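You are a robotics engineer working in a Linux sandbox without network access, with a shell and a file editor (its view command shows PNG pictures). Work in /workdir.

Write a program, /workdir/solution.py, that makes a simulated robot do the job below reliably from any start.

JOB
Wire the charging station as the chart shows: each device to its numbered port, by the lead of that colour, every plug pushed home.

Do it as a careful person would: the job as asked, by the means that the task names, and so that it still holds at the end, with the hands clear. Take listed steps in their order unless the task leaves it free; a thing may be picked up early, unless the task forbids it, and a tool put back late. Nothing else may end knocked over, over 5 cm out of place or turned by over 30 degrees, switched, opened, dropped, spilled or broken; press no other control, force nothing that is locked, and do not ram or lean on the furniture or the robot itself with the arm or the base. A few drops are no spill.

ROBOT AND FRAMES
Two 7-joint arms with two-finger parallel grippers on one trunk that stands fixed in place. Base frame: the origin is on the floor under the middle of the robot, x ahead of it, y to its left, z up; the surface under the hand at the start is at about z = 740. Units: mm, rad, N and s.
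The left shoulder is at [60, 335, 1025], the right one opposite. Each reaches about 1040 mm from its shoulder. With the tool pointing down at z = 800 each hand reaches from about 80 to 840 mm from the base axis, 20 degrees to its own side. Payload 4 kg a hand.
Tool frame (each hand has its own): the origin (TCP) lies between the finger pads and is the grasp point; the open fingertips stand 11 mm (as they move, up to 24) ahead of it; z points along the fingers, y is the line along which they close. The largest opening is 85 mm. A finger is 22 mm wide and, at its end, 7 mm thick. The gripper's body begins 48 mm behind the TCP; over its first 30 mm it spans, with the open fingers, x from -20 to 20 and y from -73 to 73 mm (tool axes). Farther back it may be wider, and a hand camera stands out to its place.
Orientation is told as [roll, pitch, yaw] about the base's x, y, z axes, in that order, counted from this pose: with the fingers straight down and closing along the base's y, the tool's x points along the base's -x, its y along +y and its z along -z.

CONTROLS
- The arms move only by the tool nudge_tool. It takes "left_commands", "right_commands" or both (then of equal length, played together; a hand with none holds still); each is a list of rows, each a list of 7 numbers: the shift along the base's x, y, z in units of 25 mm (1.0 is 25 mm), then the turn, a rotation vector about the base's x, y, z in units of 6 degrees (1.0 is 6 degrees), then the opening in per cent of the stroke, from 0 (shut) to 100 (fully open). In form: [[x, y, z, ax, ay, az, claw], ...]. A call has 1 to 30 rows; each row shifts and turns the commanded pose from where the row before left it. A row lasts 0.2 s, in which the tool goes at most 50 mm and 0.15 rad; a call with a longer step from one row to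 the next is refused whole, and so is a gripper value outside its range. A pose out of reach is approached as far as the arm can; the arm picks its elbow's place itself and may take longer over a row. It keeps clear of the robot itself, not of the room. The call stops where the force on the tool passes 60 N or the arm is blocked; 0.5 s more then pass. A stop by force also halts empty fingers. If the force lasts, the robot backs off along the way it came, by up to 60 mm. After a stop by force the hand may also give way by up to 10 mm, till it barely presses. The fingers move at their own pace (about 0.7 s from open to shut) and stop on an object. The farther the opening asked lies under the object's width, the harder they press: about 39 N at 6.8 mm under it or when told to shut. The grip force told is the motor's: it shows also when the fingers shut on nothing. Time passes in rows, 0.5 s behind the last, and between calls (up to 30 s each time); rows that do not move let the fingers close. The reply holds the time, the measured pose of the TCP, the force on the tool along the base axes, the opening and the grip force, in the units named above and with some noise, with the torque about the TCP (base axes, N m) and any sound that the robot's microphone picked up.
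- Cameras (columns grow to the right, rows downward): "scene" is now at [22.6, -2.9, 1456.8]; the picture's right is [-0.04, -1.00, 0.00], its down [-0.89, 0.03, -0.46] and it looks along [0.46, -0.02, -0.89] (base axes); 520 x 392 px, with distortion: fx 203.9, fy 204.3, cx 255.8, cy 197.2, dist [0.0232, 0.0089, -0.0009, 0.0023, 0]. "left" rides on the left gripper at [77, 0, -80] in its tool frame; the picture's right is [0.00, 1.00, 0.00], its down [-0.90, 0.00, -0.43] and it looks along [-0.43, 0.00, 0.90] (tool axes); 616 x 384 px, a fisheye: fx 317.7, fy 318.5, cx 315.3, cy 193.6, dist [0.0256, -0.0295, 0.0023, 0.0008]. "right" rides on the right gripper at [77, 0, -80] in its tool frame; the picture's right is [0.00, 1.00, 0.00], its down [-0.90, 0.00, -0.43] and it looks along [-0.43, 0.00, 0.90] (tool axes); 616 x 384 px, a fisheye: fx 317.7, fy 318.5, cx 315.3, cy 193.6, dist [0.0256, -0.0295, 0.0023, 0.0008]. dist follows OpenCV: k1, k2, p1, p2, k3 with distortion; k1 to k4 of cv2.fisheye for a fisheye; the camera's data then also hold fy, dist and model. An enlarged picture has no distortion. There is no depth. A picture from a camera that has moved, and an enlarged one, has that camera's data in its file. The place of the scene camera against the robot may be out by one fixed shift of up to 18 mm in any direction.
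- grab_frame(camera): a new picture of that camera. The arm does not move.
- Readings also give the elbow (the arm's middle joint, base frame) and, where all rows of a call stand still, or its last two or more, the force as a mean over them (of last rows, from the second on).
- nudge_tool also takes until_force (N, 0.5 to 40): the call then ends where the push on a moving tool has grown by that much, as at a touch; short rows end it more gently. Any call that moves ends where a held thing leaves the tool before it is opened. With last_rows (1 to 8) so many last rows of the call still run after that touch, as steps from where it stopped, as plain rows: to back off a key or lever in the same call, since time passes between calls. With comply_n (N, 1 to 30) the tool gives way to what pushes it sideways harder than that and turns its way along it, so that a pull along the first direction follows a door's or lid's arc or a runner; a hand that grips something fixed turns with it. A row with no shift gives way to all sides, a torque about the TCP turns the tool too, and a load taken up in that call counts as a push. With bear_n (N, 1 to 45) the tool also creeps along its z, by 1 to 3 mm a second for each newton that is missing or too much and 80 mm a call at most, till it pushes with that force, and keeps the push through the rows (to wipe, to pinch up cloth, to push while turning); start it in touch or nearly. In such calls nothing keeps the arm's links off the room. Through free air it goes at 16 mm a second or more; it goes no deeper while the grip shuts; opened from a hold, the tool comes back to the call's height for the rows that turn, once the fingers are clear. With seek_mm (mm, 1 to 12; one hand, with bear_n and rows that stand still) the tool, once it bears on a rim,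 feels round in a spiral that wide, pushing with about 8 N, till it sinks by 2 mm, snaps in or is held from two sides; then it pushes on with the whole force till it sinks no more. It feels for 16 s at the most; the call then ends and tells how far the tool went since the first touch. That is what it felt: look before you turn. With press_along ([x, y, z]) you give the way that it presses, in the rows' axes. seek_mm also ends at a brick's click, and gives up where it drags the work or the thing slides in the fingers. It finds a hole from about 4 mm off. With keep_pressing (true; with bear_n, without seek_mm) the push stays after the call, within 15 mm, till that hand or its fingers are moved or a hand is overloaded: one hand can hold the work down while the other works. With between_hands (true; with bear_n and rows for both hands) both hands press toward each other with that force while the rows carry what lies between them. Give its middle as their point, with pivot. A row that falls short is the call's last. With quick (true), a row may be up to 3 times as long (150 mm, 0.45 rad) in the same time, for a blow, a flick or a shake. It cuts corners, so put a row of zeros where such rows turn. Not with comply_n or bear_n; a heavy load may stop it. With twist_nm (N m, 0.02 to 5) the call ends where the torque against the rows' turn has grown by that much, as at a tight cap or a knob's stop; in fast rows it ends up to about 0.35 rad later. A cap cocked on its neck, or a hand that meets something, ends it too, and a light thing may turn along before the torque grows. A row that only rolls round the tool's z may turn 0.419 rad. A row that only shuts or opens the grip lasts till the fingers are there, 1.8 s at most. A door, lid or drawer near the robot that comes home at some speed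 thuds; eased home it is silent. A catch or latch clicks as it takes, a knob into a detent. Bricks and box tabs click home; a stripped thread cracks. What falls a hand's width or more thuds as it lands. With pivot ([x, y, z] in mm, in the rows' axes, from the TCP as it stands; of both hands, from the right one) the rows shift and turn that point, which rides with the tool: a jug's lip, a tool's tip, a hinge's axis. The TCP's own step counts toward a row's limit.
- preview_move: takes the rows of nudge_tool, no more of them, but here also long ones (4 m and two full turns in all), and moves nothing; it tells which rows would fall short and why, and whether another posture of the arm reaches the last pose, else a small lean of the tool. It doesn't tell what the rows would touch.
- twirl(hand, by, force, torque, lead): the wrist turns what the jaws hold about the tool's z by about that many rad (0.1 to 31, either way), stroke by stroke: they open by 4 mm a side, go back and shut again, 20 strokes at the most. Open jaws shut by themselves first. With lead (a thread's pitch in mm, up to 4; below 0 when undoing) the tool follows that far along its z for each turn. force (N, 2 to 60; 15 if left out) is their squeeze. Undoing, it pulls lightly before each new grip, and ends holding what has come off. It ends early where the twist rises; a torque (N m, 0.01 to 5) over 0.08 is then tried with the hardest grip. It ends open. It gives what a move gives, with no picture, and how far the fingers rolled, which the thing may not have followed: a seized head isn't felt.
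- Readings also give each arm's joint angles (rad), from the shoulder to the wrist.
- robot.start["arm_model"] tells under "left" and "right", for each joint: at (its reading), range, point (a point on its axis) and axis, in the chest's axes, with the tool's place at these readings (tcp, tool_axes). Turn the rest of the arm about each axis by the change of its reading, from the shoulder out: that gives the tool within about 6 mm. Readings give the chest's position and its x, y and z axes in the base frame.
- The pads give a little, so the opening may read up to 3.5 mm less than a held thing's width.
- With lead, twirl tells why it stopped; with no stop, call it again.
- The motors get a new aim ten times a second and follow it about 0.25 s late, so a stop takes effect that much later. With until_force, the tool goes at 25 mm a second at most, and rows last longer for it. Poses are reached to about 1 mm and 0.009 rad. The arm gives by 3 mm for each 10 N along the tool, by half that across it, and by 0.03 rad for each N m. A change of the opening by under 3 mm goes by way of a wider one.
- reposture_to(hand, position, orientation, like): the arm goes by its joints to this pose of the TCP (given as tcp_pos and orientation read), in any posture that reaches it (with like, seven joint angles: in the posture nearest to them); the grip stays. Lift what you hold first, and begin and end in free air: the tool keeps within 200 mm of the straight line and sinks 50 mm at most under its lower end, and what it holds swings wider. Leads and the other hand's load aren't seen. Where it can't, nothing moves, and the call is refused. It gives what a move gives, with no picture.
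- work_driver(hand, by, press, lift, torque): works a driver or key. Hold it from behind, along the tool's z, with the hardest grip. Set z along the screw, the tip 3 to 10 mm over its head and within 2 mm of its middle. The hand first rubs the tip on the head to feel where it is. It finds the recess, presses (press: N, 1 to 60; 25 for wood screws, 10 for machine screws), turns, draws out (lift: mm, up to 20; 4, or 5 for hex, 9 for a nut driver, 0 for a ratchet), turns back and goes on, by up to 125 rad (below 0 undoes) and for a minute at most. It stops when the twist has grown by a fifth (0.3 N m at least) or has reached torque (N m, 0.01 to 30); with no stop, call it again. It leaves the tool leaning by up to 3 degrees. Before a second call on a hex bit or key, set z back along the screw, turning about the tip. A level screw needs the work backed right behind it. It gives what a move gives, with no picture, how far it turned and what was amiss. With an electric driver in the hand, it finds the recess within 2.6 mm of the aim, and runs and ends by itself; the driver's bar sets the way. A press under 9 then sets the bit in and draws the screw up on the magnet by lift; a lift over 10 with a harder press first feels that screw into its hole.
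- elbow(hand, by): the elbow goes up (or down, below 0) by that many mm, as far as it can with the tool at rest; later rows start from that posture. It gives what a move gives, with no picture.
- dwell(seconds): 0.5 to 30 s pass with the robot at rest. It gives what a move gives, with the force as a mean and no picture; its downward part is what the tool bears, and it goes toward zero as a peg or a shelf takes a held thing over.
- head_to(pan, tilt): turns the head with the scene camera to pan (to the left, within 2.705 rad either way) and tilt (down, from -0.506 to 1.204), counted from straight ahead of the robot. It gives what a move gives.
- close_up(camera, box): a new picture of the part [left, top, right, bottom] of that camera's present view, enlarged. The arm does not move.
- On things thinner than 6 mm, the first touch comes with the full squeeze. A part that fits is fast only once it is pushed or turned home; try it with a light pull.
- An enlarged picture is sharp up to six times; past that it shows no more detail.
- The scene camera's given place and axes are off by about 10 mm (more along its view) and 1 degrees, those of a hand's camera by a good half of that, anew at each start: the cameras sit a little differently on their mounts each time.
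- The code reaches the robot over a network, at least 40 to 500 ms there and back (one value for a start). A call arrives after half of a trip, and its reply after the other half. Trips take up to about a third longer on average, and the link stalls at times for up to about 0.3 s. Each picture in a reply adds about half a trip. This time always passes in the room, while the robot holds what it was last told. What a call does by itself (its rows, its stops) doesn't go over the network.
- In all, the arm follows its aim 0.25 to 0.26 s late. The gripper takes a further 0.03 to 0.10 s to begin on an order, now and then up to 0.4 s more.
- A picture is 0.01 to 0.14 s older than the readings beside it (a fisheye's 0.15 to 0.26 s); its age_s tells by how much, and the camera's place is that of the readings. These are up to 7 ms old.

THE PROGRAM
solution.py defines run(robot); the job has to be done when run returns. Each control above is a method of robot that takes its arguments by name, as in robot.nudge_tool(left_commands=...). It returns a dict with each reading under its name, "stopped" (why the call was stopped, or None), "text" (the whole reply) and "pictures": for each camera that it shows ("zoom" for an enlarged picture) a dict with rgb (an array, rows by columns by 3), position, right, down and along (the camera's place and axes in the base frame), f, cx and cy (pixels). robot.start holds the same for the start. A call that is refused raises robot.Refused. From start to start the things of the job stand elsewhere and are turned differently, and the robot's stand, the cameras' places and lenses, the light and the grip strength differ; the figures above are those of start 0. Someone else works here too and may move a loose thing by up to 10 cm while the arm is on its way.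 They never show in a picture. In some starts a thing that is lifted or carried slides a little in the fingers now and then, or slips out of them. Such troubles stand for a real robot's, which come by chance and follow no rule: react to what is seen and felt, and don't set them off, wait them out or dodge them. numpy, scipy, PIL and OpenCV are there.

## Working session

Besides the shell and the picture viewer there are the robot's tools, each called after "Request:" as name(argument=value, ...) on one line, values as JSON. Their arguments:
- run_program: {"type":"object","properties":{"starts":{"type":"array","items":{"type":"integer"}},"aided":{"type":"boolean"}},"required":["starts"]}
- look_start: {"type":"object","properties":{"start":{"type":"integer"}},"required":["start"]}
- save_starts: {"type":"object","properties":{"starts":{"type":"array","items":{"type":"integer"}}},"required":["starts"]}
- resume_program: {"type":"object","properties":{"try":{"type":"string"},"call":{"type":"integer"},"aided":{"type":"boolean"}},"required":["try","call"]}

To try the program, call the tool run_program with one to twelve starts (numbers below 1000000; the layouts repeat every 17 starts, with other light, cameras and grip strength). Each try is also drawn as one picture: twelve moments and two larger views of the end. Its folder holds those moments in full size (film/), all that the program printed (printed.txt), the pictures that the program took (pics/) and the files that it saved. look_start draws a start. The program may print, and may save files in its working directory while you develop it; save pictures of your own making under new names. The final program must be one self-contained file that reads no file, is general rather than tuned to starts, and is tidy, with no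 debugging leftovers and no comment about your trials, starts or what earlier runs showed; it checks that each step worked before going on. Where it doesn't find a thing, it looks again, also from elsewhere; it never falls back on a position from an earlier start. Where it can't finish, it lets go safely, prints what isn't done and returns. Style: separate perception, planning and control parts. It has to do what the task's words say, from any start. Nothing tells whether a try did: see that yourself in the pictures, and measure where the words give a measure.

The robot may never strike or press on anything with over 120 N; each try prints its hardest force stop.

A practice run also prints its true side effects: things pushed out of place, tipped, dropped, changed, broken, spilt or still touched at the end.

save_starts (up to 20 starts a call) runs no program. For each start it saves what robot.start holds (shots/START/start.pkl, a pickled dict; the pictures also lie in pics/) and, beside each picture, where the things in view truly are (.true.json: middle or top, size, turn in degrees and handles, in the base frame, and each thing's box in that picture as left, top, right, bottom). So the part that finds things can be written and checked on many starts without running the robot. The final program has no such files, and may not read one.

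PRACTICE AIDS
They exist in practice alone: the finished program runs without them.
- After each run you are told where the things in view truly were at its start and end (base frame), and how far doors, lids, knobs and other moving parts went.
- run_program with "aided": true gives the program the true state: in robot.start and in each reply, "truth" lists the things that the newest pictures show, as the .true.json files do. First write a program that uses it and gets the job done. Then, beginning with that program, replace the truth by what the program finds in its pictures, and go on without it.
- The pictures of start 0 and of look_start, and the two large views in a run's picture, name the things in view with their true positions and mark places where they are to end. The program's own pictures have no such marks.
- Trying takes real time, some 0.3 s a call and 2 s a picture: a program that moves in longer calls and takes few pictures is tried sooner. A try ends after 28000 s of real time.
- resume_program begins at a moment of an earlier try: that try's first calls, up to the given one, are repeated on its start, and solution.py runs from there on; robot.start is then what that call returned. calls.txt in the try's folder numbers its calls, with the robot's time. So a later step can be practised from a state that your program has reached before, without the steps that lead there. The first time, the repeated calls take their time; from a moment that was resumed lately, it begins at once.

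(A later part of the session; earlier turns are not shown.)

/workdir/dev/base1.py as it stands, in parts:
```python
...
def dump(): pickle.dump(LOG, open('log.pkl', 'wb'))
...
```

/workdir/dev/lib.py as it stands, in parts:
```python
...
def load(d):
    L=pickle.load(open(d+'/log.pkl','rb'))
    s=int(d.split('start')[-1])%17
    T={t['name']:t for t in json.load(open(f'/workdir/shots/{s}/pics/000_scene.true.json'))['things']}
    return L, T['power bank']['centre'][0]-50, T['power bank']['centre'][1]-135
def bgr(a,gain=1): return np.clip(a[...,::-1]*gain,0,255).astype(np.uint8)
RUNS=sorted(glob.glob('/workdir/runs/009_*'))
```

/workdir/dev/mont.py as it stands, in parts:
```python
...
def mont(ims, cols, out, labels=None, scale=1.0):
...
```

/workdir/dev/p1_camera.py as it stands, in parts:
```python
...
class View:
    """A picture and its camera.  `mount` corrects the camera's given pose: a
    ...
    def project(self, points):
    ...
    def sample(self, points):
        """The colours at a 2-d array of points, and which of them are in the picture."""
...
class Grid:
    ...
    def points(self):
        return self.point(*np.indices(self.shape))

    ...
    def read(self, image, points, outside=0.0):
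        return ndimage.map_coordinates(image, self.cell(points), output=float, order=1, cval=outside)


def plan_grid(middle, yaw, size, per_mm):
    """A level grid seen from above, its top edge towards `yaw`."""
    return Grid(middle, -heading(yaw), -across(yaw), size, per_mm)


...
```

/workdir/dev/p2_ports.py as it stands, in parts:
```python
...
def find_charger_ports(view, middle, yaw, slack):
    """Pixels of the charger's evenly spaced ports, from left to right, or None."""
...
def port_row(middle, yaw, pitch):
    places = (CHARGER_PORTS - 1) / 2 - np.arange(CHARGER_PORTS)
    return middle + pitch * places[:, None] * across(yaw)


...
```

```bash
cd /workdir && cat dev/lib.py dev/mont.py dev/t_cal.py dev/base1.py dev/exp_collect.py; nproc; free -g
```

```text
import glob,pickle,json,sys,os
sys.path.insert(0,'/workdir/dev')
from mont import mont
for _f in sorted(glob.glob('/workdir/dev/p[0-9]*_*.py')):
    exec(compile(open(_f).read(),_f,'exec'))
np.set_printoptions(precision=2, suppress=True, linewidth=170)
def load(d):
    L=pickle.load(open(d+'/log.pkl','rb'))
    s=int(d.split('start')[-1])%17
    T={t['name']:t for t in json.load(open(f'/workdir/shots/{s}/pics/000_scene.true.json'))['things']}
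    return L, T['power bank']['centre'][0]-50, T['power bank']['centre'][1]-135
def bgr(a,gain=1): return np.clip(a[...,::-1]*gain,0,255).astype(np.uint8)
RUNS=sorted(glob.glob('/workdir/runs/009_*'))
import cv2, numpy as np, sys
def mont(ims, cols, out, labels=None, scale=1.0):
    h=max(i.shape[0] for i in ims); w=max(i.shape[1] for i in ims)
    rows=[]
    for r in range(0,len(ims),cols):
        hh=max(i.shape[0] for i in ims[r:r+cols])
        row=np.zeros((hh,w*cols,3),np.uint8)
        for k,i in enumerate(ims[r:r+cols]):
            row[:i.shape[0],k*w:k*w+i.shape[1]]=i
            if labels: cv2.putText(row,str(labels[r+k]),(k*w+4,18),0,0.6,(0,255,255),1)
        rows.append(row)
    m=np.vstack(rows)
    if scale!=1: m=cv2.resize(m,None,fx=scale,fy=scale,interpolation=cv2.INTER_AREA if scale<1 else cv2.INTER_CUBIC)
    cv2.imwrite(out,m)
if __name__=='__main__':
    d=sys.argv[1]; cols=int(sys.argv[2]); sc=float(sys.argv[3]); names=sys.argv[4:]
    import glob
    fs=[glob.glob(f'{d}/pics/{n}*.png')[0] for n in names]
    mont([cv2.imread(f) for f in fs],cols,'/workdir/tmp/a.png',names,sc)
exec(open('/workdir/dev/lib.py').read())
import time
M={}
for d in RUNS:
    L,xf,y0=load(d)
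    for h in HANDS:
        s=SIDE[h]
        S=[]
        for e in L:
            if e['tag']=='cal' and e['cam']==h:
                v=View(e['pic']); px=find_charger_ports(v,np.array([xf,y0,768.]),0,25)
                if px is not None: S.append((v,px))
        if len(S)<3: print(d,h,'few',len(S)); continue
        mid,yaw,m,miss=fit_charger(S,np.array([xf,y0,768.]),0)
        M[d,h]=(m,mid)
        out=[]
        for dv in (135,235):
            vs=[View(e['pic'],m) for e in L if e['tag']=='dev' and e['cam']==h]
            f=[find_slots(v,mid+[0,s*dv,0],0,(24,50),2) for v in vs]
            if all(f):
                p,ms=triangulate(vs,[x[0][0] for x in f]); out.append(f"{p-[xf,y0+s*dv,768]} {ms:.2f} c{[[round(y[1],2) for y in x] for x in f]}")
        print(d[-7:],h[0],len(S),mid-[xf,y0,768],f'{np.degrees(yaw):.2f}',np.degrees(m[:3]),m[3:],f'{miss:.2f}',*out)
pickle.dump(M,open('/workdir/tmp/mounts.pkl','wb'))
import numpy as np, cv2, pickle
from scipy.spatial.transform import Rotation as Rot
np.set_printoptions(precision=2, suppress=True, linewidth=160)
R0 = np.diag([-1.0, 1.0, -1.0])
def ori2R(o): return Rot.from_euler('xyz', o).as_matrix() @ R0
def R2ori(R): return Rot.from_matrix(R @ R0.T).as_euler('xyz')
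LOG = []
class Rig:
    def __init__(s, robot):
        s.robot = robot; s.cur = robot.start
        s.cmd = {h: [s.pos(h), s.rot(h)] for h in ('left', 'right')}
        s.claw = {h: 100 if s.cur[h+'_grip_width'] > 80 else 0 for h in ('left', 'right')}
    def pos(s, h): return np.array(s.cur[h+'_tcp_pos'], float)
    def rot(s, h): return ori2R(s.cur[h+'_orientation'])
    def say(s, h, tag=''):
        c = s.cur
        extra = [l for l in c['text'].split('\n') if not any(l.startswith(k) for k in ('time_s','left_','right_','chest','head','left joints', 'right joints'))]
        extra = [e for e in extra if not e.startswith('stopped')]
        print(tag, c['time_s'], c[h+'_tcp_pos'], c[h+'_orientation'], 'F', c[h+'_ft_force'], c[h+'_ft_torque'], 'w', c[h+'_grip_width'], c[h+'_grip_force'], str(c['stopped'])[:60], extra)
    def move(s, h, p=None, R=None, claw=None, step=30, still=0, tag='', **kw):
        p0, Rc = s.cmd[h]
        p = p0 if p is None else np.array(p, float); R = Rc if R is None else R
        if claw is not None: s.claw[h] = claw
        rv = Rot.from_matrix(R @ Rc.T).as_rotvec(); d = p - p0
        n = int(max(1, np.ceil(np.linalg.norm(d)/step), np.ceil(np.linalg.norm(rv)/0.12)))
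        rows = [[float(v) for v in list(d/n/25) + list(np.degrees(rv)/n/6) + [s.claw[h]]]]*n + [[0]*6+[s.claw[h]]]*still
        s.cur = s.robot.nudge_tool(**{h+'_commands': rows}, **kw)
        s.cmd[h] = [p, R]
        if s.cur['stopped']: s.cmd[h] = [s.pos(h), s.rot(h)]
        s.say(h, tag)
    def shot(s, cam, box=None, tag=''):
        r = s.robot.grab_frame(camera=cam) if box is None else s.robot.close_up(camera=cam, box=box)
        s.cur = {**s.cur, **r}
        pic = r['pictures'][cam if box is None else 'zoom']
        LOG.append(dict(tag=tag, cam=cam, box=box, pic=pic, read={k: v for k, v in s.cur.items() if k != 'pictures'}))
        return pic
def dump(): pickle.dump(LOG, open('log.pkl', 'wb'))
def wrap(a): return (a+np.pi)%(2*np.pi)-np.pi
def path(g, h, wps, step=45, still=0, tag='', **kw):
    rows=[]; p0, Rc = g.cmd[h]
    for p, R, claw, st in wps:
        p=np.array(p,float)
        if np.isscalar(R):
            y0=g.yaw[h]; rv=np.array([0,0,R-y0]); g.yaw[h]=R; R=ori2R([0,0,R])
        else: rv = Rot.from_matrix(R @ Rc.T).as_rotvec()
        d = p - p0
        n = int(max(1, np.ceil(np.linalg.norm(d)/st), np.ceil(np.linalg.norm(rv)/0.14)))
        rows += [[float(v) for v in list(d/n/25) + list(np.degrees(rv)/n/6) + [claw]]]*n
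        p0, Rc = p, R; g.claw[h]=claw
    rows += [[0]*6+[g.claw[h]]]*still
    for i in range(0,len(rows),30):
        g.cur = g.robot.nudge_tool(**{h+'_commands': rows[i:i+30]}, **kw)
        if g.cur['stopped']: break
    g.cmd[h]=[p0,Rc]
    if g.cur['stopped']: g.cmd[h] = [g.pos(h), g.rot(h)]
    g.say(h, tag)
import numpy as np, cv2, pickle
from scipy.spatial.transform import Rotation as Rot
np.set_printoptions(precision=2, suppress=True, linewidth=160)
R0 = np.diag([-1.0, 1.0, -1.0])
def ori2R(o): return Rot.from_euler('xyz', o).as_matrix() @ R0
def R2ori(R): return Rot.from_matrix(R @ R0.T).as_euler('xyz')
LOG = []
class Rig:
    def __init__(s, robot):
        s.robot = robot; s.cur = robot.start
        s.cmd = {h: [s.pos(h), s.rot(h)] for h in ('left', 'right')}
        s.claw = {h: 100 if s.cur[h+'_grip_width'] > 80 else 0 for h in ('left', 'right')}
    def pos(s, h): return np.array(s.cur[h+'_tcp_pos'], float)
    def rot(s, h): return ori2R(s.cur[h+'_orientation'])
    def say(s, h, tag=''):
        c = s.cur
        extra = [l for l in c['text'].split('\n') if not any(l.startswith(k) for k in ('time_s','left_','right_','chest','head','left joints', 'right joints'))]
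        extra = [e for e in extra if not e.startswith('stopped')]
        print(tag, c['time_s'], c[h+'_tcp_pos'], c[h+'_orientation'], 'F', c[h+'_ft_force'], c[h+'_ft_torque'], 'w', c[h+'_grip_width'], c[h+'_grip_force'], str(c['stopped'])[:60], extra)
    def move(s, h, p=None, R=None, claw=None, step=30, still=0, tag='', **kw):
        p0, Rc = s.cmd[h]
        p = p0 if p is None else np.array(p, float); R = Rc if R is None else R
        if claw is not None: s.claw[h] = claw
        rv = Rot.from_matrix(R @ Rc.T).as_rotvec(); d = p - p0
        n = int(max(1, np.ceil(np.linalg.norm(d)/step), np.ceil(np.linalg.norm(rv)/0.12)))
        rows = [[float(v) for v in list(d/n/25) + list(np.degrees(rv)/n/6) + [s.claw[h]]]]*n + [[0]*6+[s.claw[h]]]*still
        s.cur = s.robot.nudge_tool(**{h+'_commands': rows}, **kw)
        s.cmd[h] = [p, R]
        if s.cur['stopped']: s.cmd[h] = [s.pos(h), s.rot(h)]
        s.say(h, tag)
    def shot(s, cam, box=None, tag=''):
        r = s.robot.grab_frame(camera=cam) if box is None else s.robot.close_up(camera=cam, box=box)
        s.cur = {**s.cur, **r}
        pic = r['pictures'][cam if box is None else 'zoom']
        LOG.append(dict(tag=tag, cam=cam, box=box, pic=pic, read={k: v for k, v in s.cur.items() if k != 'pictures'}))
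        return pic
def dump(): pickle.dump(LOG, open('log.pkl', 'wb'))
def wrap(a): return (a+np.pi)%(2*np.pi)-np.pi
def path(g, h, wps, step=45, still=0, tag='', **kw):
    rows=[]; p0, Rc = g.cmd[h]
    for p, R, claw, st in wps:
        p=np.array(p,float)
        if np.isscalar(R):
            y0=g.yaw[h]; rv=np.array([0,0,R-y0]); g.yaw[h]=R; R=ori2R([0,0,R])
        else: rv = Rot.from_matrix(R @ Rc.T).as_rotvec()
        d = p - p0
        n = int(max(1, np.ceil(np.linalg.norm(d)/st), np.ceil(np.linalg.norm(rv)/0.14)))
        rows += [[float(v) for v in list(d/n/25) + list(np.degrees(rv)/n/6) + [claw]]]*n
        p0, Rc = p, R; g.claw[h]=claw
    rows += [[0]*6+[g.claw[h]]]*still
    for i in range(0,len(rows),30):
        g.cur = g.robot.nudge_tool(**{h+'_commands': rows[i:i+30]}, **kw)
        if g.cur['stopped']: break
    g.cmd[h]=[p0,Rc]
    if g.cur['stopped']: g.cmd[h] = [g.pos(h), g.rot(h)]
    g.say(h, tag)
def box_for(pic, P, half):
    d = np.array(P)-pic['position']; x,y,z = d@pic['right'], d@pic['down'], d@pic['along']
    if pic['model']=='fisheye':
        r=np.hypot(x,y); th=np.arctan2(r,z); u,v=pic['cx']+pic['f']*th*x/max(r,1e-9), pic['cy']+pic['f']*th*y/max(r,1e-9)
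    else: u,v=pic['cx']+pic['f']*x/z, pic['cy']+pic['f']*y/z
    H,W=pic['rgb'].shape[:2]
    u=np.clip(u,half[0],W-half[0]); v=np.clip(v,half[1],H-half[1])
    return [int(u-half[0]),int(v-half[1]),int(u+half[0]),int(v+half[1])]
def run(robot):
    g = Rig(robot); g.yaw={'left':0,'right':0}
    T = {t['name']: t for t in robot.start['truth']}
    rng=np.random.default_rng(int(abs(g.pos('left').sum())*10))
    xf = T['power bank']['centre'][0]-50; y0 = T['power bank']['centre'][1]-135
    park = {'left':[300,450,960],'right':[300,-450,960]}
    hp = robot.start['pictures']
    def lens(h):
        R=g.rot(h); A=R@np.array([[0,1,0],[-0.9026,0,-0.4305],[-0.4305,0,0.9026]]).T
        return dict(hp[h], position=g.pos(h)+R@[77,0,-80], right=A[:,0],down=A[:,1],along=A[:,2])
    try:
      for h in park: path(g,h,[(park[h],0,100,45)],tag='park')
      g.cur.update(robot.head_to(pan=0.0, tilt=1.0))
      sc=g.shot('scene',tag='wide'); f=sc['f']
      g.shot('scene',box_for(sc,[560,-30,760],[0.62*f,0.465*f]),tag='search')
      g.shot('scene',box_for(sc,[xf+170,y0,870],[0.33*f,0.25*f]),tag='chart')
      for s in (1,-1): g.shot('scene',box_for(sc,[xf-140,y0+s*190,744],[0.36*f,0.27*f]),tag='half')
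      plugs=[t for t in g.cur['truth']+robot.start['truth'] if 'plug' in t['name']]
      for h,s in (('left',1),('right',-1)):
        def view(target, dist, elev, pitch, yaw, roll, half, tag):
            R=ori2R([roll,pitch,yaw]); a=np.array([np.cos(yaw)*np.cos(elev),np.sin(yaw)*np.cos(elev),-np.sin(elev)])
            tcp=np.array(target)-dist*a-R@[77,0,-80]
            path(g,h,[(tcp,R,100,45)],still=2,tag=tag)
            g.shot(h,box_for(lens(h),target,half),tag=tag)
        C=[xf,y0,768]
        path(g,h,[([xf-100,y0+s*100,900],0,100,45)])
        view(C,200,0.62,-0.55,0,0,[150,100],'cal'); g.shot(h,tag='calraw')
        view(C,175,0.95,-0.1,0,0,[150,100],'cal')
        view(C,185,0.75,-0.35,s*0.55,0,[150,100],'cal')
        view(C,185,0.75,-0.35,-s*0.35,0,[150,100],'cal')
        view(C,185,0.75,-0.35,0,-s*0.3,[150,100],'cal')
        D=[xf,y0+s*185,768]
        view(D,175,0.95,-0.1,0,0,[150,100],'dev')
        view(D,200,0.55,-0.6,0,0,[150,100],'dev')
        path(g,h,[(g.pos(h)+[-40,0,40],ori2R([0,0,0]),28,45)])
        for col in (('yellow','red') if s>0 else ('green','blue')):
            t=min([t for t in plugs if t['name']==col+' plug'],key=lambda t:t['centre'][0])
            c=np.array(t['centre']); yaw=wrap(np.radians(t['yaw']+90)); ax=np.array([np.cos(yaw),np.sin(yaw),0])
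            p=c+47*ax; p[2]=860
            path(g,h,[(p,yaw,28,45)],still=2,tag='nadir')
            g.shot(h,box_for(lens(h),c,[110,110]),tag='nadir '+col)
            for k in range(2):
                pitch=0 if k==0 else rng.uniform(-0.2,0.2); dx=-3+rng.uniform(-1.5,1.5)*(1+k); dz=0 if k==0 else rng.uniform(0,1.5)
                R=ori2R([0,pitch,yaw]); q=c+dx*ax-R@[0,0,21]; q[2]+=dz+11*abs(pitch)*0.9+0.7
                path(g,h,[(q+[0,0,25],R,28,35),(q,R,28,12),(q,R,28,12)],tag='down')
                path(g,h,[(q,R,0,5)],still=3,tag='shut')
                grip=(g.pos(h),g.rot(h),c,yaw,t['tilt'])
                path(g,h,[(q+[0,0,25],R,0,12)],still=2,tag='lift')
                if g.cur['stopped']: path(g,h,[(q+[0,0,40],R,28,12)]); break
                g.shot(h,box_for(lens(h),g.pos(h)+g.rot(h)@[-5,0,20],[75,75]),tag='held '+col); LOG[-1]['grip']=grip
                path(g,h,[(q,R,0,12),(q,R,0,12)],tag='put')
                path(g,h,[(q,R,28,12),(q,R,28,12),(q+[0,0,30],R,28,15)],tag='open')
            path(g,h,[(q+[0,0,80],ori2R([0,0,yaw]),28,45)])
        path(g,h,[(park[h],0,28,45)],tag='park')
    finally: dump()
2
               total        used        free      shared  buff/cache   available
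Mem:               3           0           3           0           0           3
Swap:              0           0           0
```

```bash
cd /workdir && cat > dev/t_look.py <<'E'
exec(open('/workdir/dev/lib.py').read())
d=sys.argv[1]; tags=sys.argv[4:]
L,xf,y0=load(d)
print([(i,e['tag'],e['cam'][0]) for i,e in enumerate(L)])
ims=[bgr(e['pic']['rgb']) for i,e in enumerate(L) if any(e['tag'].startswith(t) or t==str(i) for t in tags)]
mont(ims,int(sys.argv[2]),'/workdir/tmp/a.png',None,float(sys.argv[3]))
E
python3 dev/t_look.py runs/009_start2 3 1 wide search chart half; python3 dev/t_cal.py
```

```text
[(0, 'wide', 's'), (1, 'search', 's'), (2, 'chart', 's'), (3, 'half', 's'), (4, 'half', 's'), (5, 'cal', 'l'), (6, 'calraw', 'l'), (7, 'cal', 'l'), (8, 'cal', 'l'), (9, 'cal', 'l'), (10, 'cal', 'l'), (11, 'dev', 'l'), (12, 'dev', 'l'), (13, 'nadir yellow', 'l'), (14, 'held yellow', 'l'), (15, 'held yellow', 'l'), (16, 'nadir red', 'l'), (17, 'held red', 'l'), (18, 'held red', 'l'), (19, 'cal', 'r'), (20, 'calraw', 'r'), (21, 'cal', 'r'), (22, 'cal', 'r'), (23, 'cal', 'r'), (24, 'cal', 'r'), (25, 'dev', 'r'), (26, 'dev', 'r'), (27, 'nadir green', 'r'), (28, 'held green', 'r'), (29, 'held green', 'r'), (30, 'nadir blue', 'r'), (31, 'held blue', 'r'), (32, 'held blue', 'r')]
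start11 l 5 [-0.88 -0.09 -0.37] 0.27 [ 0.27  0.64 -0.28] [6.26 1.11 1.74] 0.26 [-0.74 -0.12 -0.04] 0.05 c[[0.94], [1.38]] [-0.84 -0.03 -0.4 ] 0.00 c[[0.94], [1.3]]
start11 r 5 [ 0.3  -0.42  0.86] 0.10 [ 0.2  -0.25 -0.09] [-5.51  6.93  9.22] 0.27 [ 1.62 -0.15 -0.51] 0.00 c[[0.79], [0.86]] [ 1.64 -0.77 -0.45] 0.01 c[[1.08], [1.62]]
/workdir/runs/009_start14 left few 2
start14 r 5 [0.49 0.38 0.33] -0.19 [-0.66 -0.23 -0.61] [ 0.06 -6.5  -9.75] 0.16 [0.54 0.71 0.66] 0.11 c[[1.11], [0.91]] [0.31 0.25 0.39] 0.01 c[[1.04], [1.43]]
start16 l 5 [-0.93  0.6   0.2 ] -0.04 [ 0.63 -0.19  0.4 ] [ 3.94 -2.72 -6.4 ] 0.44 [-1.58  1.03  0.46] 0.27 c[[1.13], [1.43]] [-1.39  0.68  0.33] 0.16 c[[0.93], [1.32]]
start16 r 5 [-0.41 -1.59 -0.18] 0.28 [-0.22  0.22  0.31] [-9.13 -2.64  7.27] 0.23 [-0.59 -1.16 -0.28] 0.00 c[[0.79], [0.91]] [-0.5  -1.62  0.08] 0.04 c[[1.17], [1.47]]
_start2 l 5 [-0.35  1.63 -0.11] -0.29 [-1.32 -1.44  0.22] [ 2.59 -5.61  2.66] 0.48 [-1.15  1.51  0.58] 0.01 c[[1.27], [1.46]] [-0.86  1.35  0.85] 0.06 c[[1.19], [1.42]]
_start2 r 5 [-0.61  0.13 -0.36] -0.18 [-0.3  -0.03  1.03] [1.88 0.84 5.8 ] 0.18 [-0.69  0.04 -0.12] 0.01 c[[1.11], [1.24]] [-0.86 -0.02 -0.35] 0.06 c[[1.34], [1.56]]
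start22 l 5 [0.6  0.23 1.59] -0.51 [0.54 0.98 0.49] [-0.98 -0.    1.5 ] 0.50 [1.01 0.52 0.53] 0.13 c[[1.15], [1.45]] [1.77 0.53 0.82] 0.26 c[[0.88], [1.33]]
start22 r 5 [-0.62  0.56 -0.32] -0.22 [-0.25 -0.64  0.1 ] [ 0.97 -7.27  0.66] 0.46 [-2.24 -0.65  1.37] 0.01 c[[0.88], [1.06]] [-2.03  0.85  1.  ] 0.02 c[[1.25], [1.47]]
_start3 l 5 [-0.19  1.15 -0.73] 0.56 [-0.03 -0.03 -0.68] [-1.09 -0.34  6.01] 0.15 [-0.63  1.37 -0.13] 0.09 c[[1.22], [1.31]] [-1.03  0.86 -0.71] 0.04 c[[0.89], [1.19]]
_start3 r 5 [-0.95 -0.03  0.54] -0.12 [-0.42 -0.18 -0.08] [-0.71 -2.17 -2.58] 0.21 [-0.76 -0.32  0.63] 0.14 c[[1.15], [1.07]] [-0.92  0.08  0.57] 0.01 c[[1.24, 0.17], [1.53]]
_start4 l 5 [-1.18  0.89  0.6 ] 0.26 [-0.12 -0.07  0.23] [-0.91 -4.66 -3.23] 0.15 [-0.03  0.73 -0.32] 0.05 c[[1.4], [1.38]] [-0.3   1.02 -0.54] 0.01 c[[1.06], [1.38]]
_start4 r 5 [-0.7  -0.87 -0.7 ] 0.05 [-0.38 -0.22  0.33] [ 3.64  0.68 -2.71] 0.31 [-1.25 -0.73 -0.12] 0.01 c[[1.1], [1.25]] [-0.91 -0.75 -0.24] 0.11 c[[1.37], [1.6]]
_start6 l 5 [-1.42 -0.64  0.63] 0.26 [0.23 0.28 0.25] [ -5.6    1.91 -10.08] 0.20 [-0.81 -0.51  0.39] 0.02 c[[1.26], [1.4]] [-0.83 -0.54 -0.01] 0.01 c[[1.1], [1.41]]
_start6 r 5 [0.49 0.45 2.47] 0.41 [ 0.22 -0.12  0.11] [ 3.42 -1.79  6.66] 0.30 [1.48 0.58 0.89] 0.20 c[[1.06], [1.18]] [1.83 0.59 1.25] 0.04 c[[1.29], [1.44]]
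```

View /workdir/tmp/a.png

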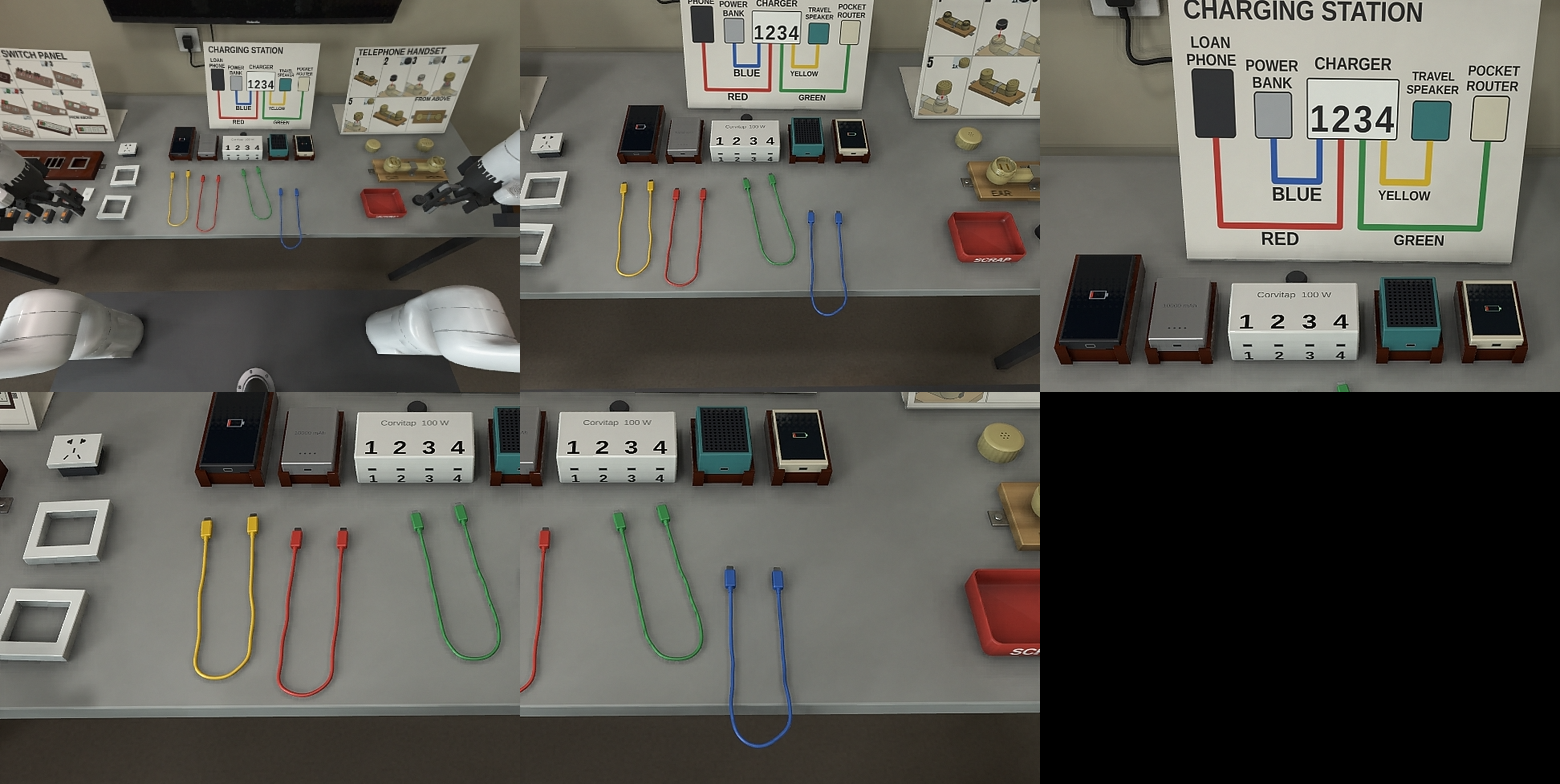

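```bash
cd /workdir && cat > dev/t_cal2.py <<'E'
exec(open('/workdir/dev/lib.py').read())
import time
try: SS=pickle.load(open('/workdir/tmp/sight.pkl','rb'))
except Exception:
  SS={}
  for d in RUNS:
    L,xf,y0=load(d)
    for h in HANDS:
        S=[]
        for e in L:
            if e['tag']=='cal' and e['cam']==h:
                v=View(e['pic']); px=find_charger_ports(v,np.array([xf,y0,768.]),0,25)
                if px is not None: S.append(({k:x for k,x in e['pic'].items() if k!='rgb'},px,e['read'],e['box']))
        if len(S)>=3: SS[d,h]=(S,xf,y0)
  pickle.dump(SS,open('/workdir/tmp/sight.pkl','wb'))
for (d,h),(S,xf,y0) in SS.items():
    def misses(x,use):
        ports=port_row(x[:3],x[3],x[4]); E=[]
        for p,px,rd,box in S:
            v=View(p,x[5:11]); 
            v.focal=v.focal*(1+x[11]*use)
            E.append((v.project(ports)-px)*np.linalg.norm(x[:3]-v.origin)/v.focal[0])
        return np.array(E)
    out=[]
    for use in (0,1):
        def cost(x): return np.concatenate([misses(x,use).ravel()/0.1,[x[3]/0.2,(x[4]-36)/0.1,*(x[5:8]/0.02),*(x[8:11]/8),x[11]/0.03]])
        x=least_squares(cost,np.r_[xf,y0,768,0,36,np.zeros(7)],x_scale=[1,1,1,.01,.1,.01,.01,.01,1,1,1,.01]).x
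        out.append(f"{x[:3]-[xf,y0,768]} {np.degrees(x[3]):.2f} p{x[4]:.2f} f{x[11]*100:.2f} rms{misses(x,use).std():.3f}")
    print(d[-7:],h[0],*out,sep=' | ')
    if len(sys.argv)>1: print(misses(x,1).reshape(len(S),-1))
p,px,rd,box=S[0]; print(p,box); print({k:v for k,v in rd.items() if k not in('truth','arm_model','text')})
E
python3 dev/t_cal2.py; python3 - <<'E'
import json
for s in (2,3,11):
  for t in json.load(open(f'/workdir/shots/{s}/pics/000_scene.true.json'))['things']:
    if any(k in t['name'] for k in ('charger','bank','phone','router','speaker')): print(s,t)
E
```

```text
start11 | l | [-0.88 -0.09 -0.37] 0.27 p36.08 f0.00 rms0.114 | [-1.03 -0.07 -0.63] 0.30 p36.15 f-2.40 rms0.100
start11 | r | [ 0.3  -0.42  0.86] 0.10 p35.84 f0.00 rms0.103 | [ 0.36 -0.41  0.97] 0.12 p35.82 f0.92 rms0.100
start14 | r | [0.49 0.38 0.33] -0.19 p36.16 f0.00 rms0.076 | [0.52 0.36 0.42] -0.18 p36.14 f0.44 rms0.076
start16 | l | [-0.93  0.6   0.2 ] -0.04 p35.99 f0.00 rms0.119 | [-0.89  0.6   0.31] -0.05 p35.96 f0.93 rms0.117
start16 | r | [-0.41 -1.59 -0.18] 0.28 p36.15 f0.00 rms0.094 | [-0.29 -1.59  0.07] 0.31 p36.08 f2.12 rms0.086
_start2 | l | [-0.35  1.63 -0.11] -0.29 p36.09 f0.00 rms0.242 | [-0.1   1.68  0.4 ] -0.41 p35.96 f4.44 rms0.221
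_start2 | r | [-0.61  0.13 -0.36] -0.18 p36.07 f0.00 rms0.075 | [-0.61  0.13 -0.37] -0.18 p36.07 f-0.07 rms0.075
start22 | l | [0.6  0.23 1.59] -0.51 p35.86 f0.00 rms0.188 | [0.58 0.23 1.55] -0.50 p35.87 f-0.34 rms0.188
start22 | r | [-0.62  0.56 -0.32] -0.22 p35.95 f0.00 rms0.180 | [-0.66  0.56 -0.4 ] -0.24 p35.97 f-0.63 rms0.180
_start3 | l | [-0.19  1.15 -0.73] 0.56 p35.96 f0.00 rms0.057 | [-0.23  1.15 -0.81] 0.57 p35.99 f-0.69 rms0.055
_start3 | r | [-0.95 -0.03  0.54] -0.12 p35.88 f0.00 rms0.068 | [-0.94 -0.04  0.58] -0.12 p35.87 f0.19 rms0.067
_start4 | l | [-1.18  0.89  0.6 ] 0.26 p35.84 f0.00 rms0.067 | [-1.24  0.88  0.49] 0.29 p35.87 f-0.95 rms0.066
_start4 | r | [-0.7  -0.87 -0.7 ] 0.05 p36.14 f0.00 rms0.116 | [-0.7  -0.87 -0.69] 0.05 p36.14 f0.05 rms0.116
_start6 | l | [-1.42 -0.64  0.63] 0.26 p35.89 f0.00 rms0.084 | [-1.47 -0.64  0.54] 0.28 p35.91 f-0.82 rms0.083
_start6 | r | [0.49 0.45 2.47] 0.41 p35.62 f0.00 rms0.137 | [0.39 0.45 2.25] 0.37 p35.69 f-1.73 rms0.135
{'position': array([327.4, -11.1, 886.6]), 'right': array([-0.,  1., -0.]), 'down': array([0.54, 0.  , 0.84]), 'along': array([ 0.84,  0.  , -0.54]), 'f': 576.4, 'cx': 308.6, 'cy': 346.1, 'age_s': 0.254} [165, 76, 465, 276]
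{'stopped': None, 'time_s': 75.8, 'left_tcp_pos': [299.3, 450.8, 961.2], 'left_orientation': [-0.003, -0.002, 0.004], 'left_ft_force': [0.3, 0.2, 0.4], 'left_mean force': [-0.13, -0.17, -0.33], 'left_ft_torque': [0.0, 0.02, -0.01], 'left_grip_width': 23.7, 'left_grip_force': 0.0, 'left_joint angles': [-1.744, 0.393, -1.6, 2.117, 0.445, 1.079, 3.058], 'left_elbow': [24.6, 479.6, 1417.8], 'right_tcp_pos': [433.8, -10.0, 859.0], 'right_orientation': [-0.002, -0.553, 0.005], 'right_ft_force': [0.2, 0.0, -0.3], 'right_mean force': [0.51, 0.09, 0.01], 'right_ft_torque': [-0.02, 0.03, -0.01], 'right_grip_width': 85.3, 'right_grip_force': 0.1, 'right_joint angles': [0.84, 0.546, -0.197, 2.033, 1.215, 0.6, 1.101], 'right_elbow': [210.7, -172.4, 1382.0], "right joints allow a turn about the tool's z of": [5.934, -2.094], 'chest position': [-0.1, -0.0, 1024.8], 'chest axes': [[1.0, 0.0, 0.0], [0.0, 1.0, 0.0], [0.0, 0.0, 1.0]], 'head pan, tilt': [0.0, 1.0], '1.81 times; it has an f, cx and cy of its own': ''}
2 {'name': 'travel speaker', 'centre': [683.0, -95.0, 775.0], 'size': [66.0, 86.0, 36.0], 'yaw': -90.0, 'tilt': 0, 'foot_top_z': [757.0, 793.0], 'box': [315, 135, 337, 161]}
2 {'name': 'pocket router', 'centre': [689.0, -195.0, 768.0], 'size': [62.0, 98.0, 16.0], 'yaw': -90.0, 'tilt': 0, 'foot_top_z': [760.0, 776.0], 'box': [344, 140, 363, 165]}
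2 {'name': 'power bank', 'centre': [690.0, 175.0, 768.0], 'size': [64.0, 100.0, 22.0], 'yaw': -90.0, 'tilt': 0, 'foot_top_z': [757.0, 779.0], 'box': [244, 124, 266, 148]}
3 {'name': 'power bank', 'centre': [590.0, 25.0, 768.0], 'size': [64.0, 100.0, 22.0], 'yaw': -90.0, 'tilt': 0, 'foot_top_z': [757.0, 779.0], 'box': [169, 141, 193, 167]}
3 {'name': 'loan phone', 'centre': [612.0, 125.0, 768.0], 'size': [70.0, 145.0, 14.0], 'yaw': -90.0, 'tilt': 0, 'foot_top_z': [761.0, 775.0], 'box': [141, 142, 169, 177]}
3 {'name': 'pocket router', 'centre': [589.0, -345.0, 768.0], 'size': [62.0, 98.0, 16.0], 'yaw': -90.0, 'tilt': 0, 'foot_top_z': [760.0, 776.0], 'box': [251, 111, 273, 133]}
3 {'name': 'travel speaker', 'centre': [583.0, -245.0, 775.0], 'size': [66.0, 86.0, 36.0], 'yaw': -90.0, 'tilt': 0, 'foot_top_z': [757.0, 793.0], 'box': [231, 118, 253, 143]}
11 {'name': 'travel speaker', 'centre': [633.0, -95.0, 775.0], 'size': [66.0, 86.0, 36.0], 'yaw': -90.0, 'tilt': 0, 'foot_top_z': [757.0, 793.0], 'box': [336, 159, 362, 188]}
11 {'name': 'pocket router', 'centre': [639.0, -195.0, 768.0], 'size': [62.0, 98.0, 16.0], 'yaw': -90.0, 'tilt': 0, 'foot_top_z': [760.0, 776.0], 'box': [367, 167, 391, 196]}
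11 {'name': 'power bank', 'centre': [640.0, 175.0, 768.0], 'size': [64.0, 100.0, 22.0], 'yaw': -90.0, 'tilt': 0, 'foot_top_z': [757.0, 779.0], 'box': [259, 140, 285, 167]}
```

```bash
cd /workdir && python3 - <<'E'
import json,glob,numpy as np
for s in range(17):
    T={}
    for f in glob.glob(f'/workdir/shots/{s}/pics/*.true.json'):
        for t in json.load(open(f))['things']: T[(t['name'],tuple(np.round(t['centre'][:2])))]=t
    b=[t for t in T.values() if t['name']=='power bank'][0]; xf,y0=b['centre'][0]-50,b['centre'][1]-135
    out=[]
    for c in ('yellow','red','green','blue'):
        P=sorted([t for t in T.values() if t['name']==c+' plug'],key=lambda t:-t['centre'][1])
        out.append(c[0]+' '+' '.join(f"({t['centre'][0]-xf:4.0f},{t['centre'][1]-y0:4.0f})" for t in P)+f" {(P[0]['yaw']+90+180)%360-180:3.0f}" if P else c)
    print(f'{s:2d} {xf:.0f} {y0:4.0f}',' | '.join(out))
    if s in (2,):
        for t in T.values():
            if 'plug' not in t['name'] and abs(t['centre'][1]-y0)<620: print('    ',t['name'],np.array(t['centre'])-[xf,y0,0],t.get('size'))
E
```

```text
 0 490  -60 y ( -45, 133) ( -57,  78) -13 | r (-142,  38) (-110, -16)  33 | g ( -73, -66) ( -95,-119) -22 | b ( -63,-201) ( -84,-253) -22
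 1 540  -10 y ( -52, 217) ( -41, 162)  11 | r (-129,  55) (-104,   5)  17 | g (-109, -39) (-157, -92) -10 | b ( -58,-228) ( -47,-283)  11
 2 640   40 y ( -76, 255) ( -70, 200)   6 | r ( -92, 144) ( -93,  88)   0 | g ( -65,  -3) ( -53, -57)  13 | b (-151,-135) (-153,-191)  -2
     red lead [-209.  116.  742.] None
     blue lead [-269. -158.  742.] None
     yellow lead [-189.  216.  742.] None
     green lead [-173.  -56.  742.] None
     travel speaker [  43. -135.  775.] [66.0, 86.0, 36.0]
     pocket router [  49. -235.  768.] [62.0, 98.0, 16.0]
     power bank [ 50. 135. 768.] [64.0, 100.0, 22.0]
     scrap tray [-205. -470.  755.] [120.0, 100.0, 30.0]
 3 540 -110 y ( -61, 244) ( -45, 190)  16 | r ( -63, 114) ( -64,  58)  -1 | g ( -95,  -5) ( -71, -55)  26 | b (-121,-166) ( -99,-218)  23
 4 540  -10 y ( -86, 185) ( -59, 132)  21 | r ( -67,  80) (-104,  31) -30 | g ( -50, -51) ( -78,-100) -30 | b ( -57,-177) ( -72,-230) -16
 5 540  -60 y (-160, 129) (-186,  79) -27 | r (-105, 100) ( -78,  51)  28 | g ( -97, -84) ( -87,-140)  16 | b ( -89,-208) ( -99,-259)  -2
 6 490  -10 y ( -65, 226) ( -44, 174)  22 | r (-100, 101) ( -84,  47)  16 | g ( -66,-104) ( -51,-158)  15 | b ( -77,-201) ( -46,-247)  34
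 7 490  -10 y ( -79, 245) (-102, 195) -25 | r ( -63,  96) ( -62,  40)   1 | g ( -63, -76) ( -88,-126) -27 | b (-143,-150) (-116,-199)  28
 8 590  -10 y ( -93, 237) (-112, 184) -20 | r ( -80, 130) ( -48,  85)  35 | g ( -49, -79) ( -50,-135)  -1 | b (-121,-172) (-125,-228)  -4
 9 540  -10 y ( -38, 277) ( -36, 221)   3 | r ( -92, 128) ( -70,  75)  25 | g ( -89,  23) (-112, -29) -23 | b (-106,-152) (-128,-203) -24
10 540 -110 y ( -58, 226) ( -59, 189)  -7 | r ( -69, 122) (-101,  79) -37 | g ( -49,  45) ( -47, -11)   3 | b (-145,-137) (-174,-185) -32
11 590   40 y (-103, 206) (-135, 161) -35 | r (-104,  55) ( -99,  -1)   4 | g ( -59, -64) ( -58,-120)   1 | b ( -95,-174) ( -92,-230)   4
12 540  -10 y ( -91, 256) ( -80, 203)  16 | r ( -64, 127) ( -72,  72) -11 | g ( -38,  32) ( -39, -24)  -1 | b (-118,-155) (-136,-208) -19
13 490 -110 y (-108, 180) ( -76, 134)  35 | r ( -72,  71) ( -45,  24)  33 | g ( -54, -88) ( -79,-137) -19 | b ( -54,-208) ( -70,-262) -16
14 590 -110 y ( -90, 193) (-101, 138) -11 | r ( -76,  99) ( -58,  46)  19 | g ( -87, -69) ( -62,-118)  28 | b ( -37,-163) ( -65,-212) -29
15 540   40 y ( -47, 227) ( -62, 173) -16 | r ( -62, 128) ( -76,  74) -15 | g ( -91,  11) (-111, -41) -21 | b ( -62,-201) ( -88,-250) -28
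16 590  -10 y ( -70, 272) ( -55, 218)  15 | r ( -90,  72) ( -56,  27)  38 | g ( -80, -78) ( -57,-129)  24 | b (-156, -84) (-136,-137)  25
```

```bash
cd /workdir && cat > dev/t_top.py <<'E'
exec(open('/workdir/dev/lib.py').read())
ims=[]
for d in RUNS:
    L,xf,y0=load(d)
    g=plan_grid([xf-130,y0,744],0,(560,1000),0.5)
    c,ins=View(L[1]['pic']).sample(g.points())
    ims.append(bgr(c*ins[...,None]))
mont(ims,3,'/workdir/tmp/a.png',[d[-7:] for d in RUNS])
E
python3 dev/t_top.py
```

```text
(no output)
```

View /workdir/tmp/a.png

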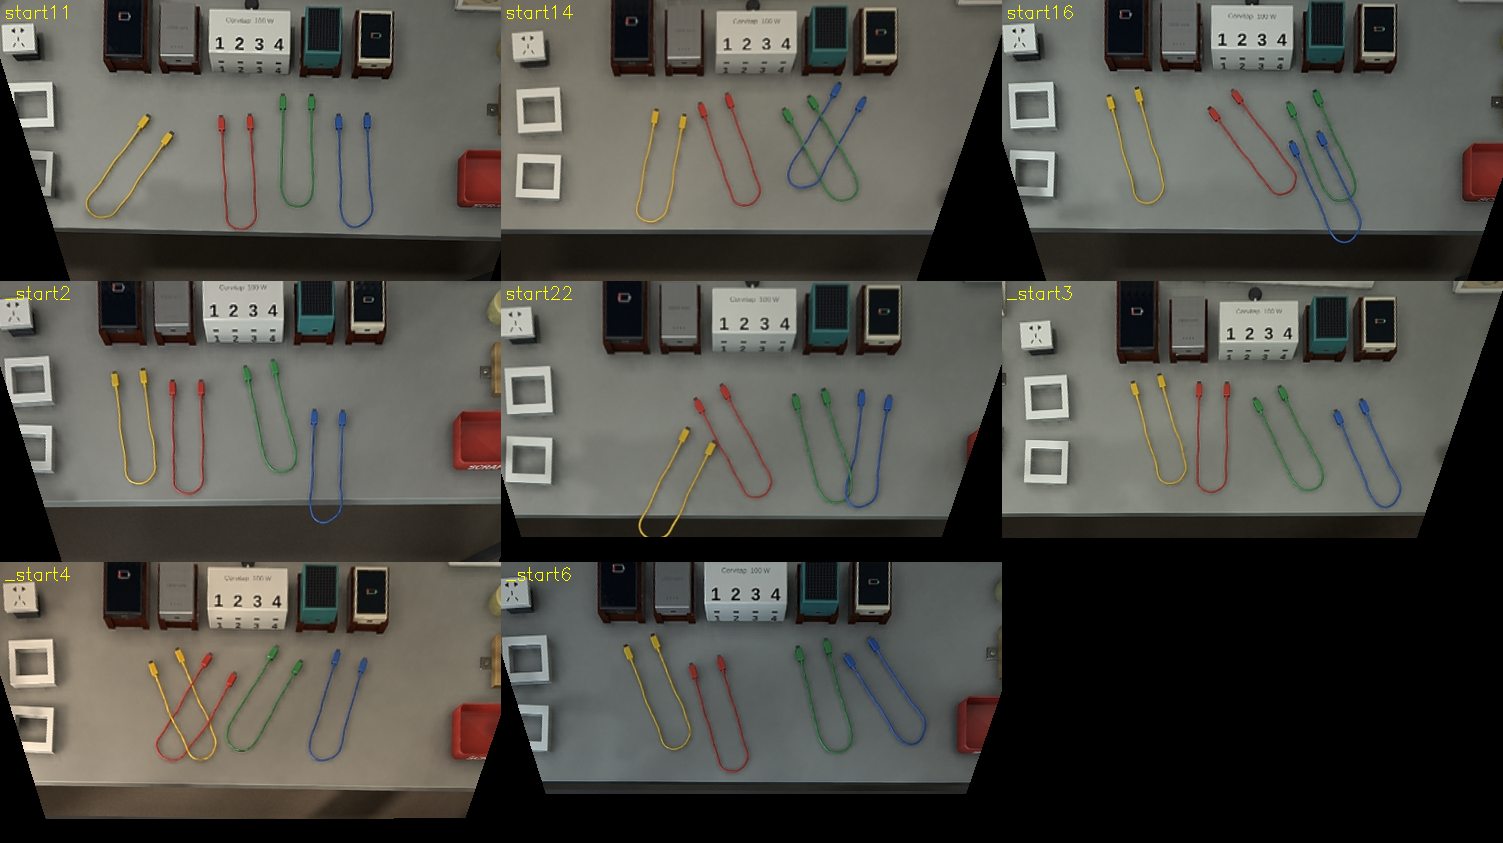

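```bash
cd /workdir && cat > dev/t_col.py <<'E'
exec(open('/workdir/dev/lib.py').read())
M=pickle.load(open('tmp/mounts.pkl','rb'))
ims=[]
for d in RUNS:
    L,xf,y0=load(d)
    out=[]
    for i,e in enumerate(L):
        if e['tag'].startswith('nadir') and (d,e['cam']) in M:
            col=e['tag'].split()[1]; c,yaw=L[i+1]['grip'][2:4] if 'grip' in L[i+1] else (None,None)
            if c is None: continue
            v=View(e['pic'],M[d,e['cam']][0])
            g=plan_grid([c[0],c[1],748],yaw,(60,30),6)
            col_,ins=v.sample(g.points())
            t=np.median(e['pic']['rgb'].reshape(-1,3),axis=0)
            p=np.median(col_[190:230,75:105].reshape(-1,3),axis=0)
            r=p/t
            out.append(f"{col[0]} {r} t{t.astype(int)}")
            if len(ims)<16: ims.append(bgr(col_,1.4))
    print(d[-7:],*out)
mont(ims,8,'tmp/a.png')
E
python3 dev/t_col.py
```

```text
start11 y [1.56 1.28 0.53] t[127 128 121] r [1.34 0.55 0.52] t[132 131 126] g [0.59 1.06 0.69] t[120 120 111] b [0.55 0.76 1.31] t[110 110 104]
start14 b [0.53 0.77 1.33] t[109 108 104]
start16 y [1.52 1.25 0.48] t[143 148 137] r [1.34 0.56 0.53] t[120 124 118] g [0.59 1.05 0.68] t[102 107  98] b [0.59 0.81 1.36] t[107 111 103]
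_start2 y [1.62 1.33 0.49] t[123 120 112] r [1.37 0.55 0.52] t[133 125 120] g [0.53 1.   0.62] t[119 122 117] b [0.48 0.7  1.25] t[108 110 107]
start22 y [1.6  1.32 0.53] t[118 120 114] r [1.36 0.58 0.55] t[137 139 133] g [0.57 1.01 0.65] t[121 124 121] b [0.46 0.71 1.29] t[101 103 102]
_start3 y [1.54 1.27 0.51] t[122 130 119] r [1.4  0.57 0.55] t[117 125 115] g [0.6  1.   0.69] t[129 145 130] b [0.61 0.8  1.3 ] t[133 144 139]
_start4 y [1.51 1.26 0.47] t[138 130 112] r [1.31 0.51 0.48] t[134 127 111] g [0.57 1.03 0.66] t[134 132 116] b [0.51 0.75 1.31] t[113 111 100]
_start6 y [1.58 1.28 0.47] t[104 112 111] r [1.42 0.54 0.51] t[91 97 98] g [0.54 1.02 0.63] t[ 97 102 103] b [0.52 0.76 1.32] t[ 94 100 102]
```

View /workdir/tmp/a.png

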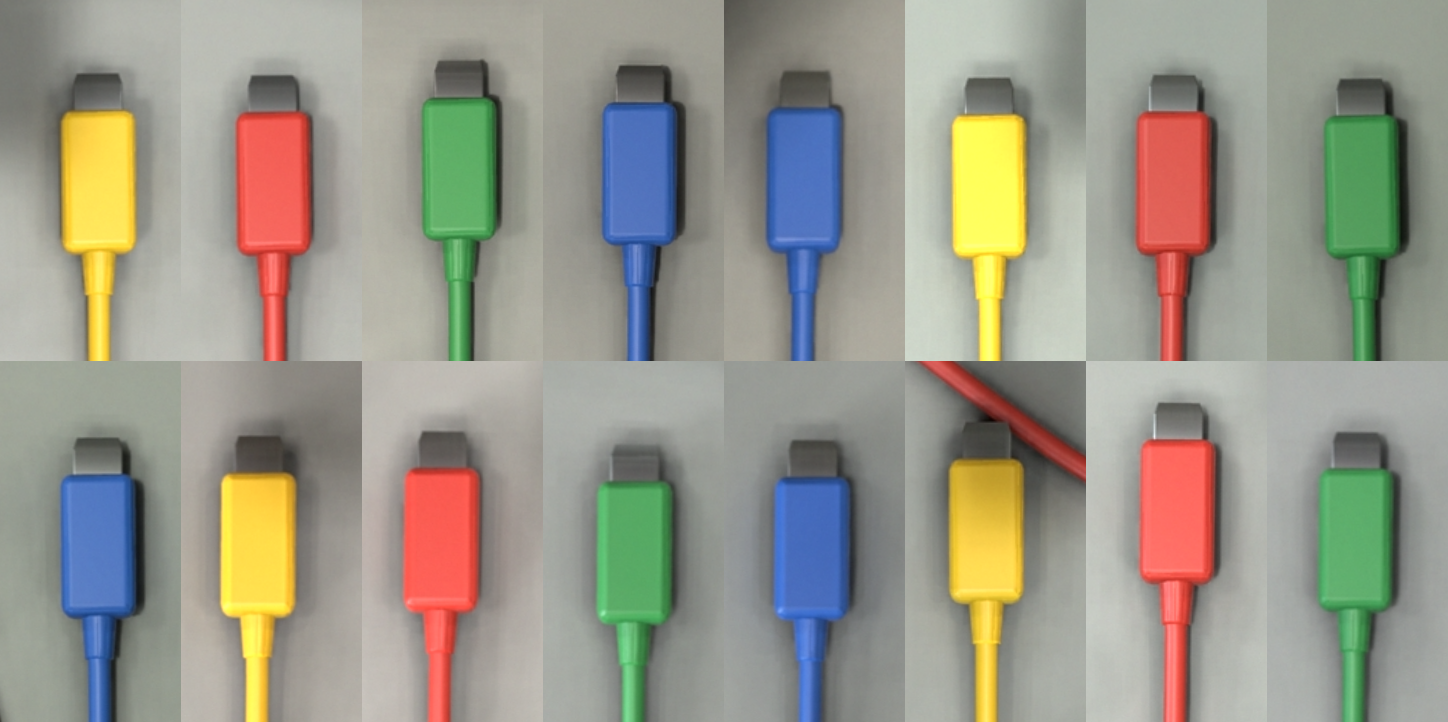

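```bash
cd /workdir && python3 dev/t_look.py runs/009_start4 4 0.62 held >/dev/null; cp tmp/a.png tmp/b.png; python3 - <<'E'
exec(open('/workdir/dev/lib.py').read())
L=pickle.load(open('runs/008_start7/log.pkl','rb'))
ims=[bgr(e['pic']['rgb']) for e in L if e['tag'].startswith(('front','home'))][:4]
mont(ims,4,'tmp/a.png',None,0.62)
a=cv2.imread('tmp/a.png');b=cv2.imread('tmp/b.png');cv2.imwrite('tmp/a.png',np.vstack([b,a[:,:b.shape[1]]]))
E
```

```text
(no output)
```

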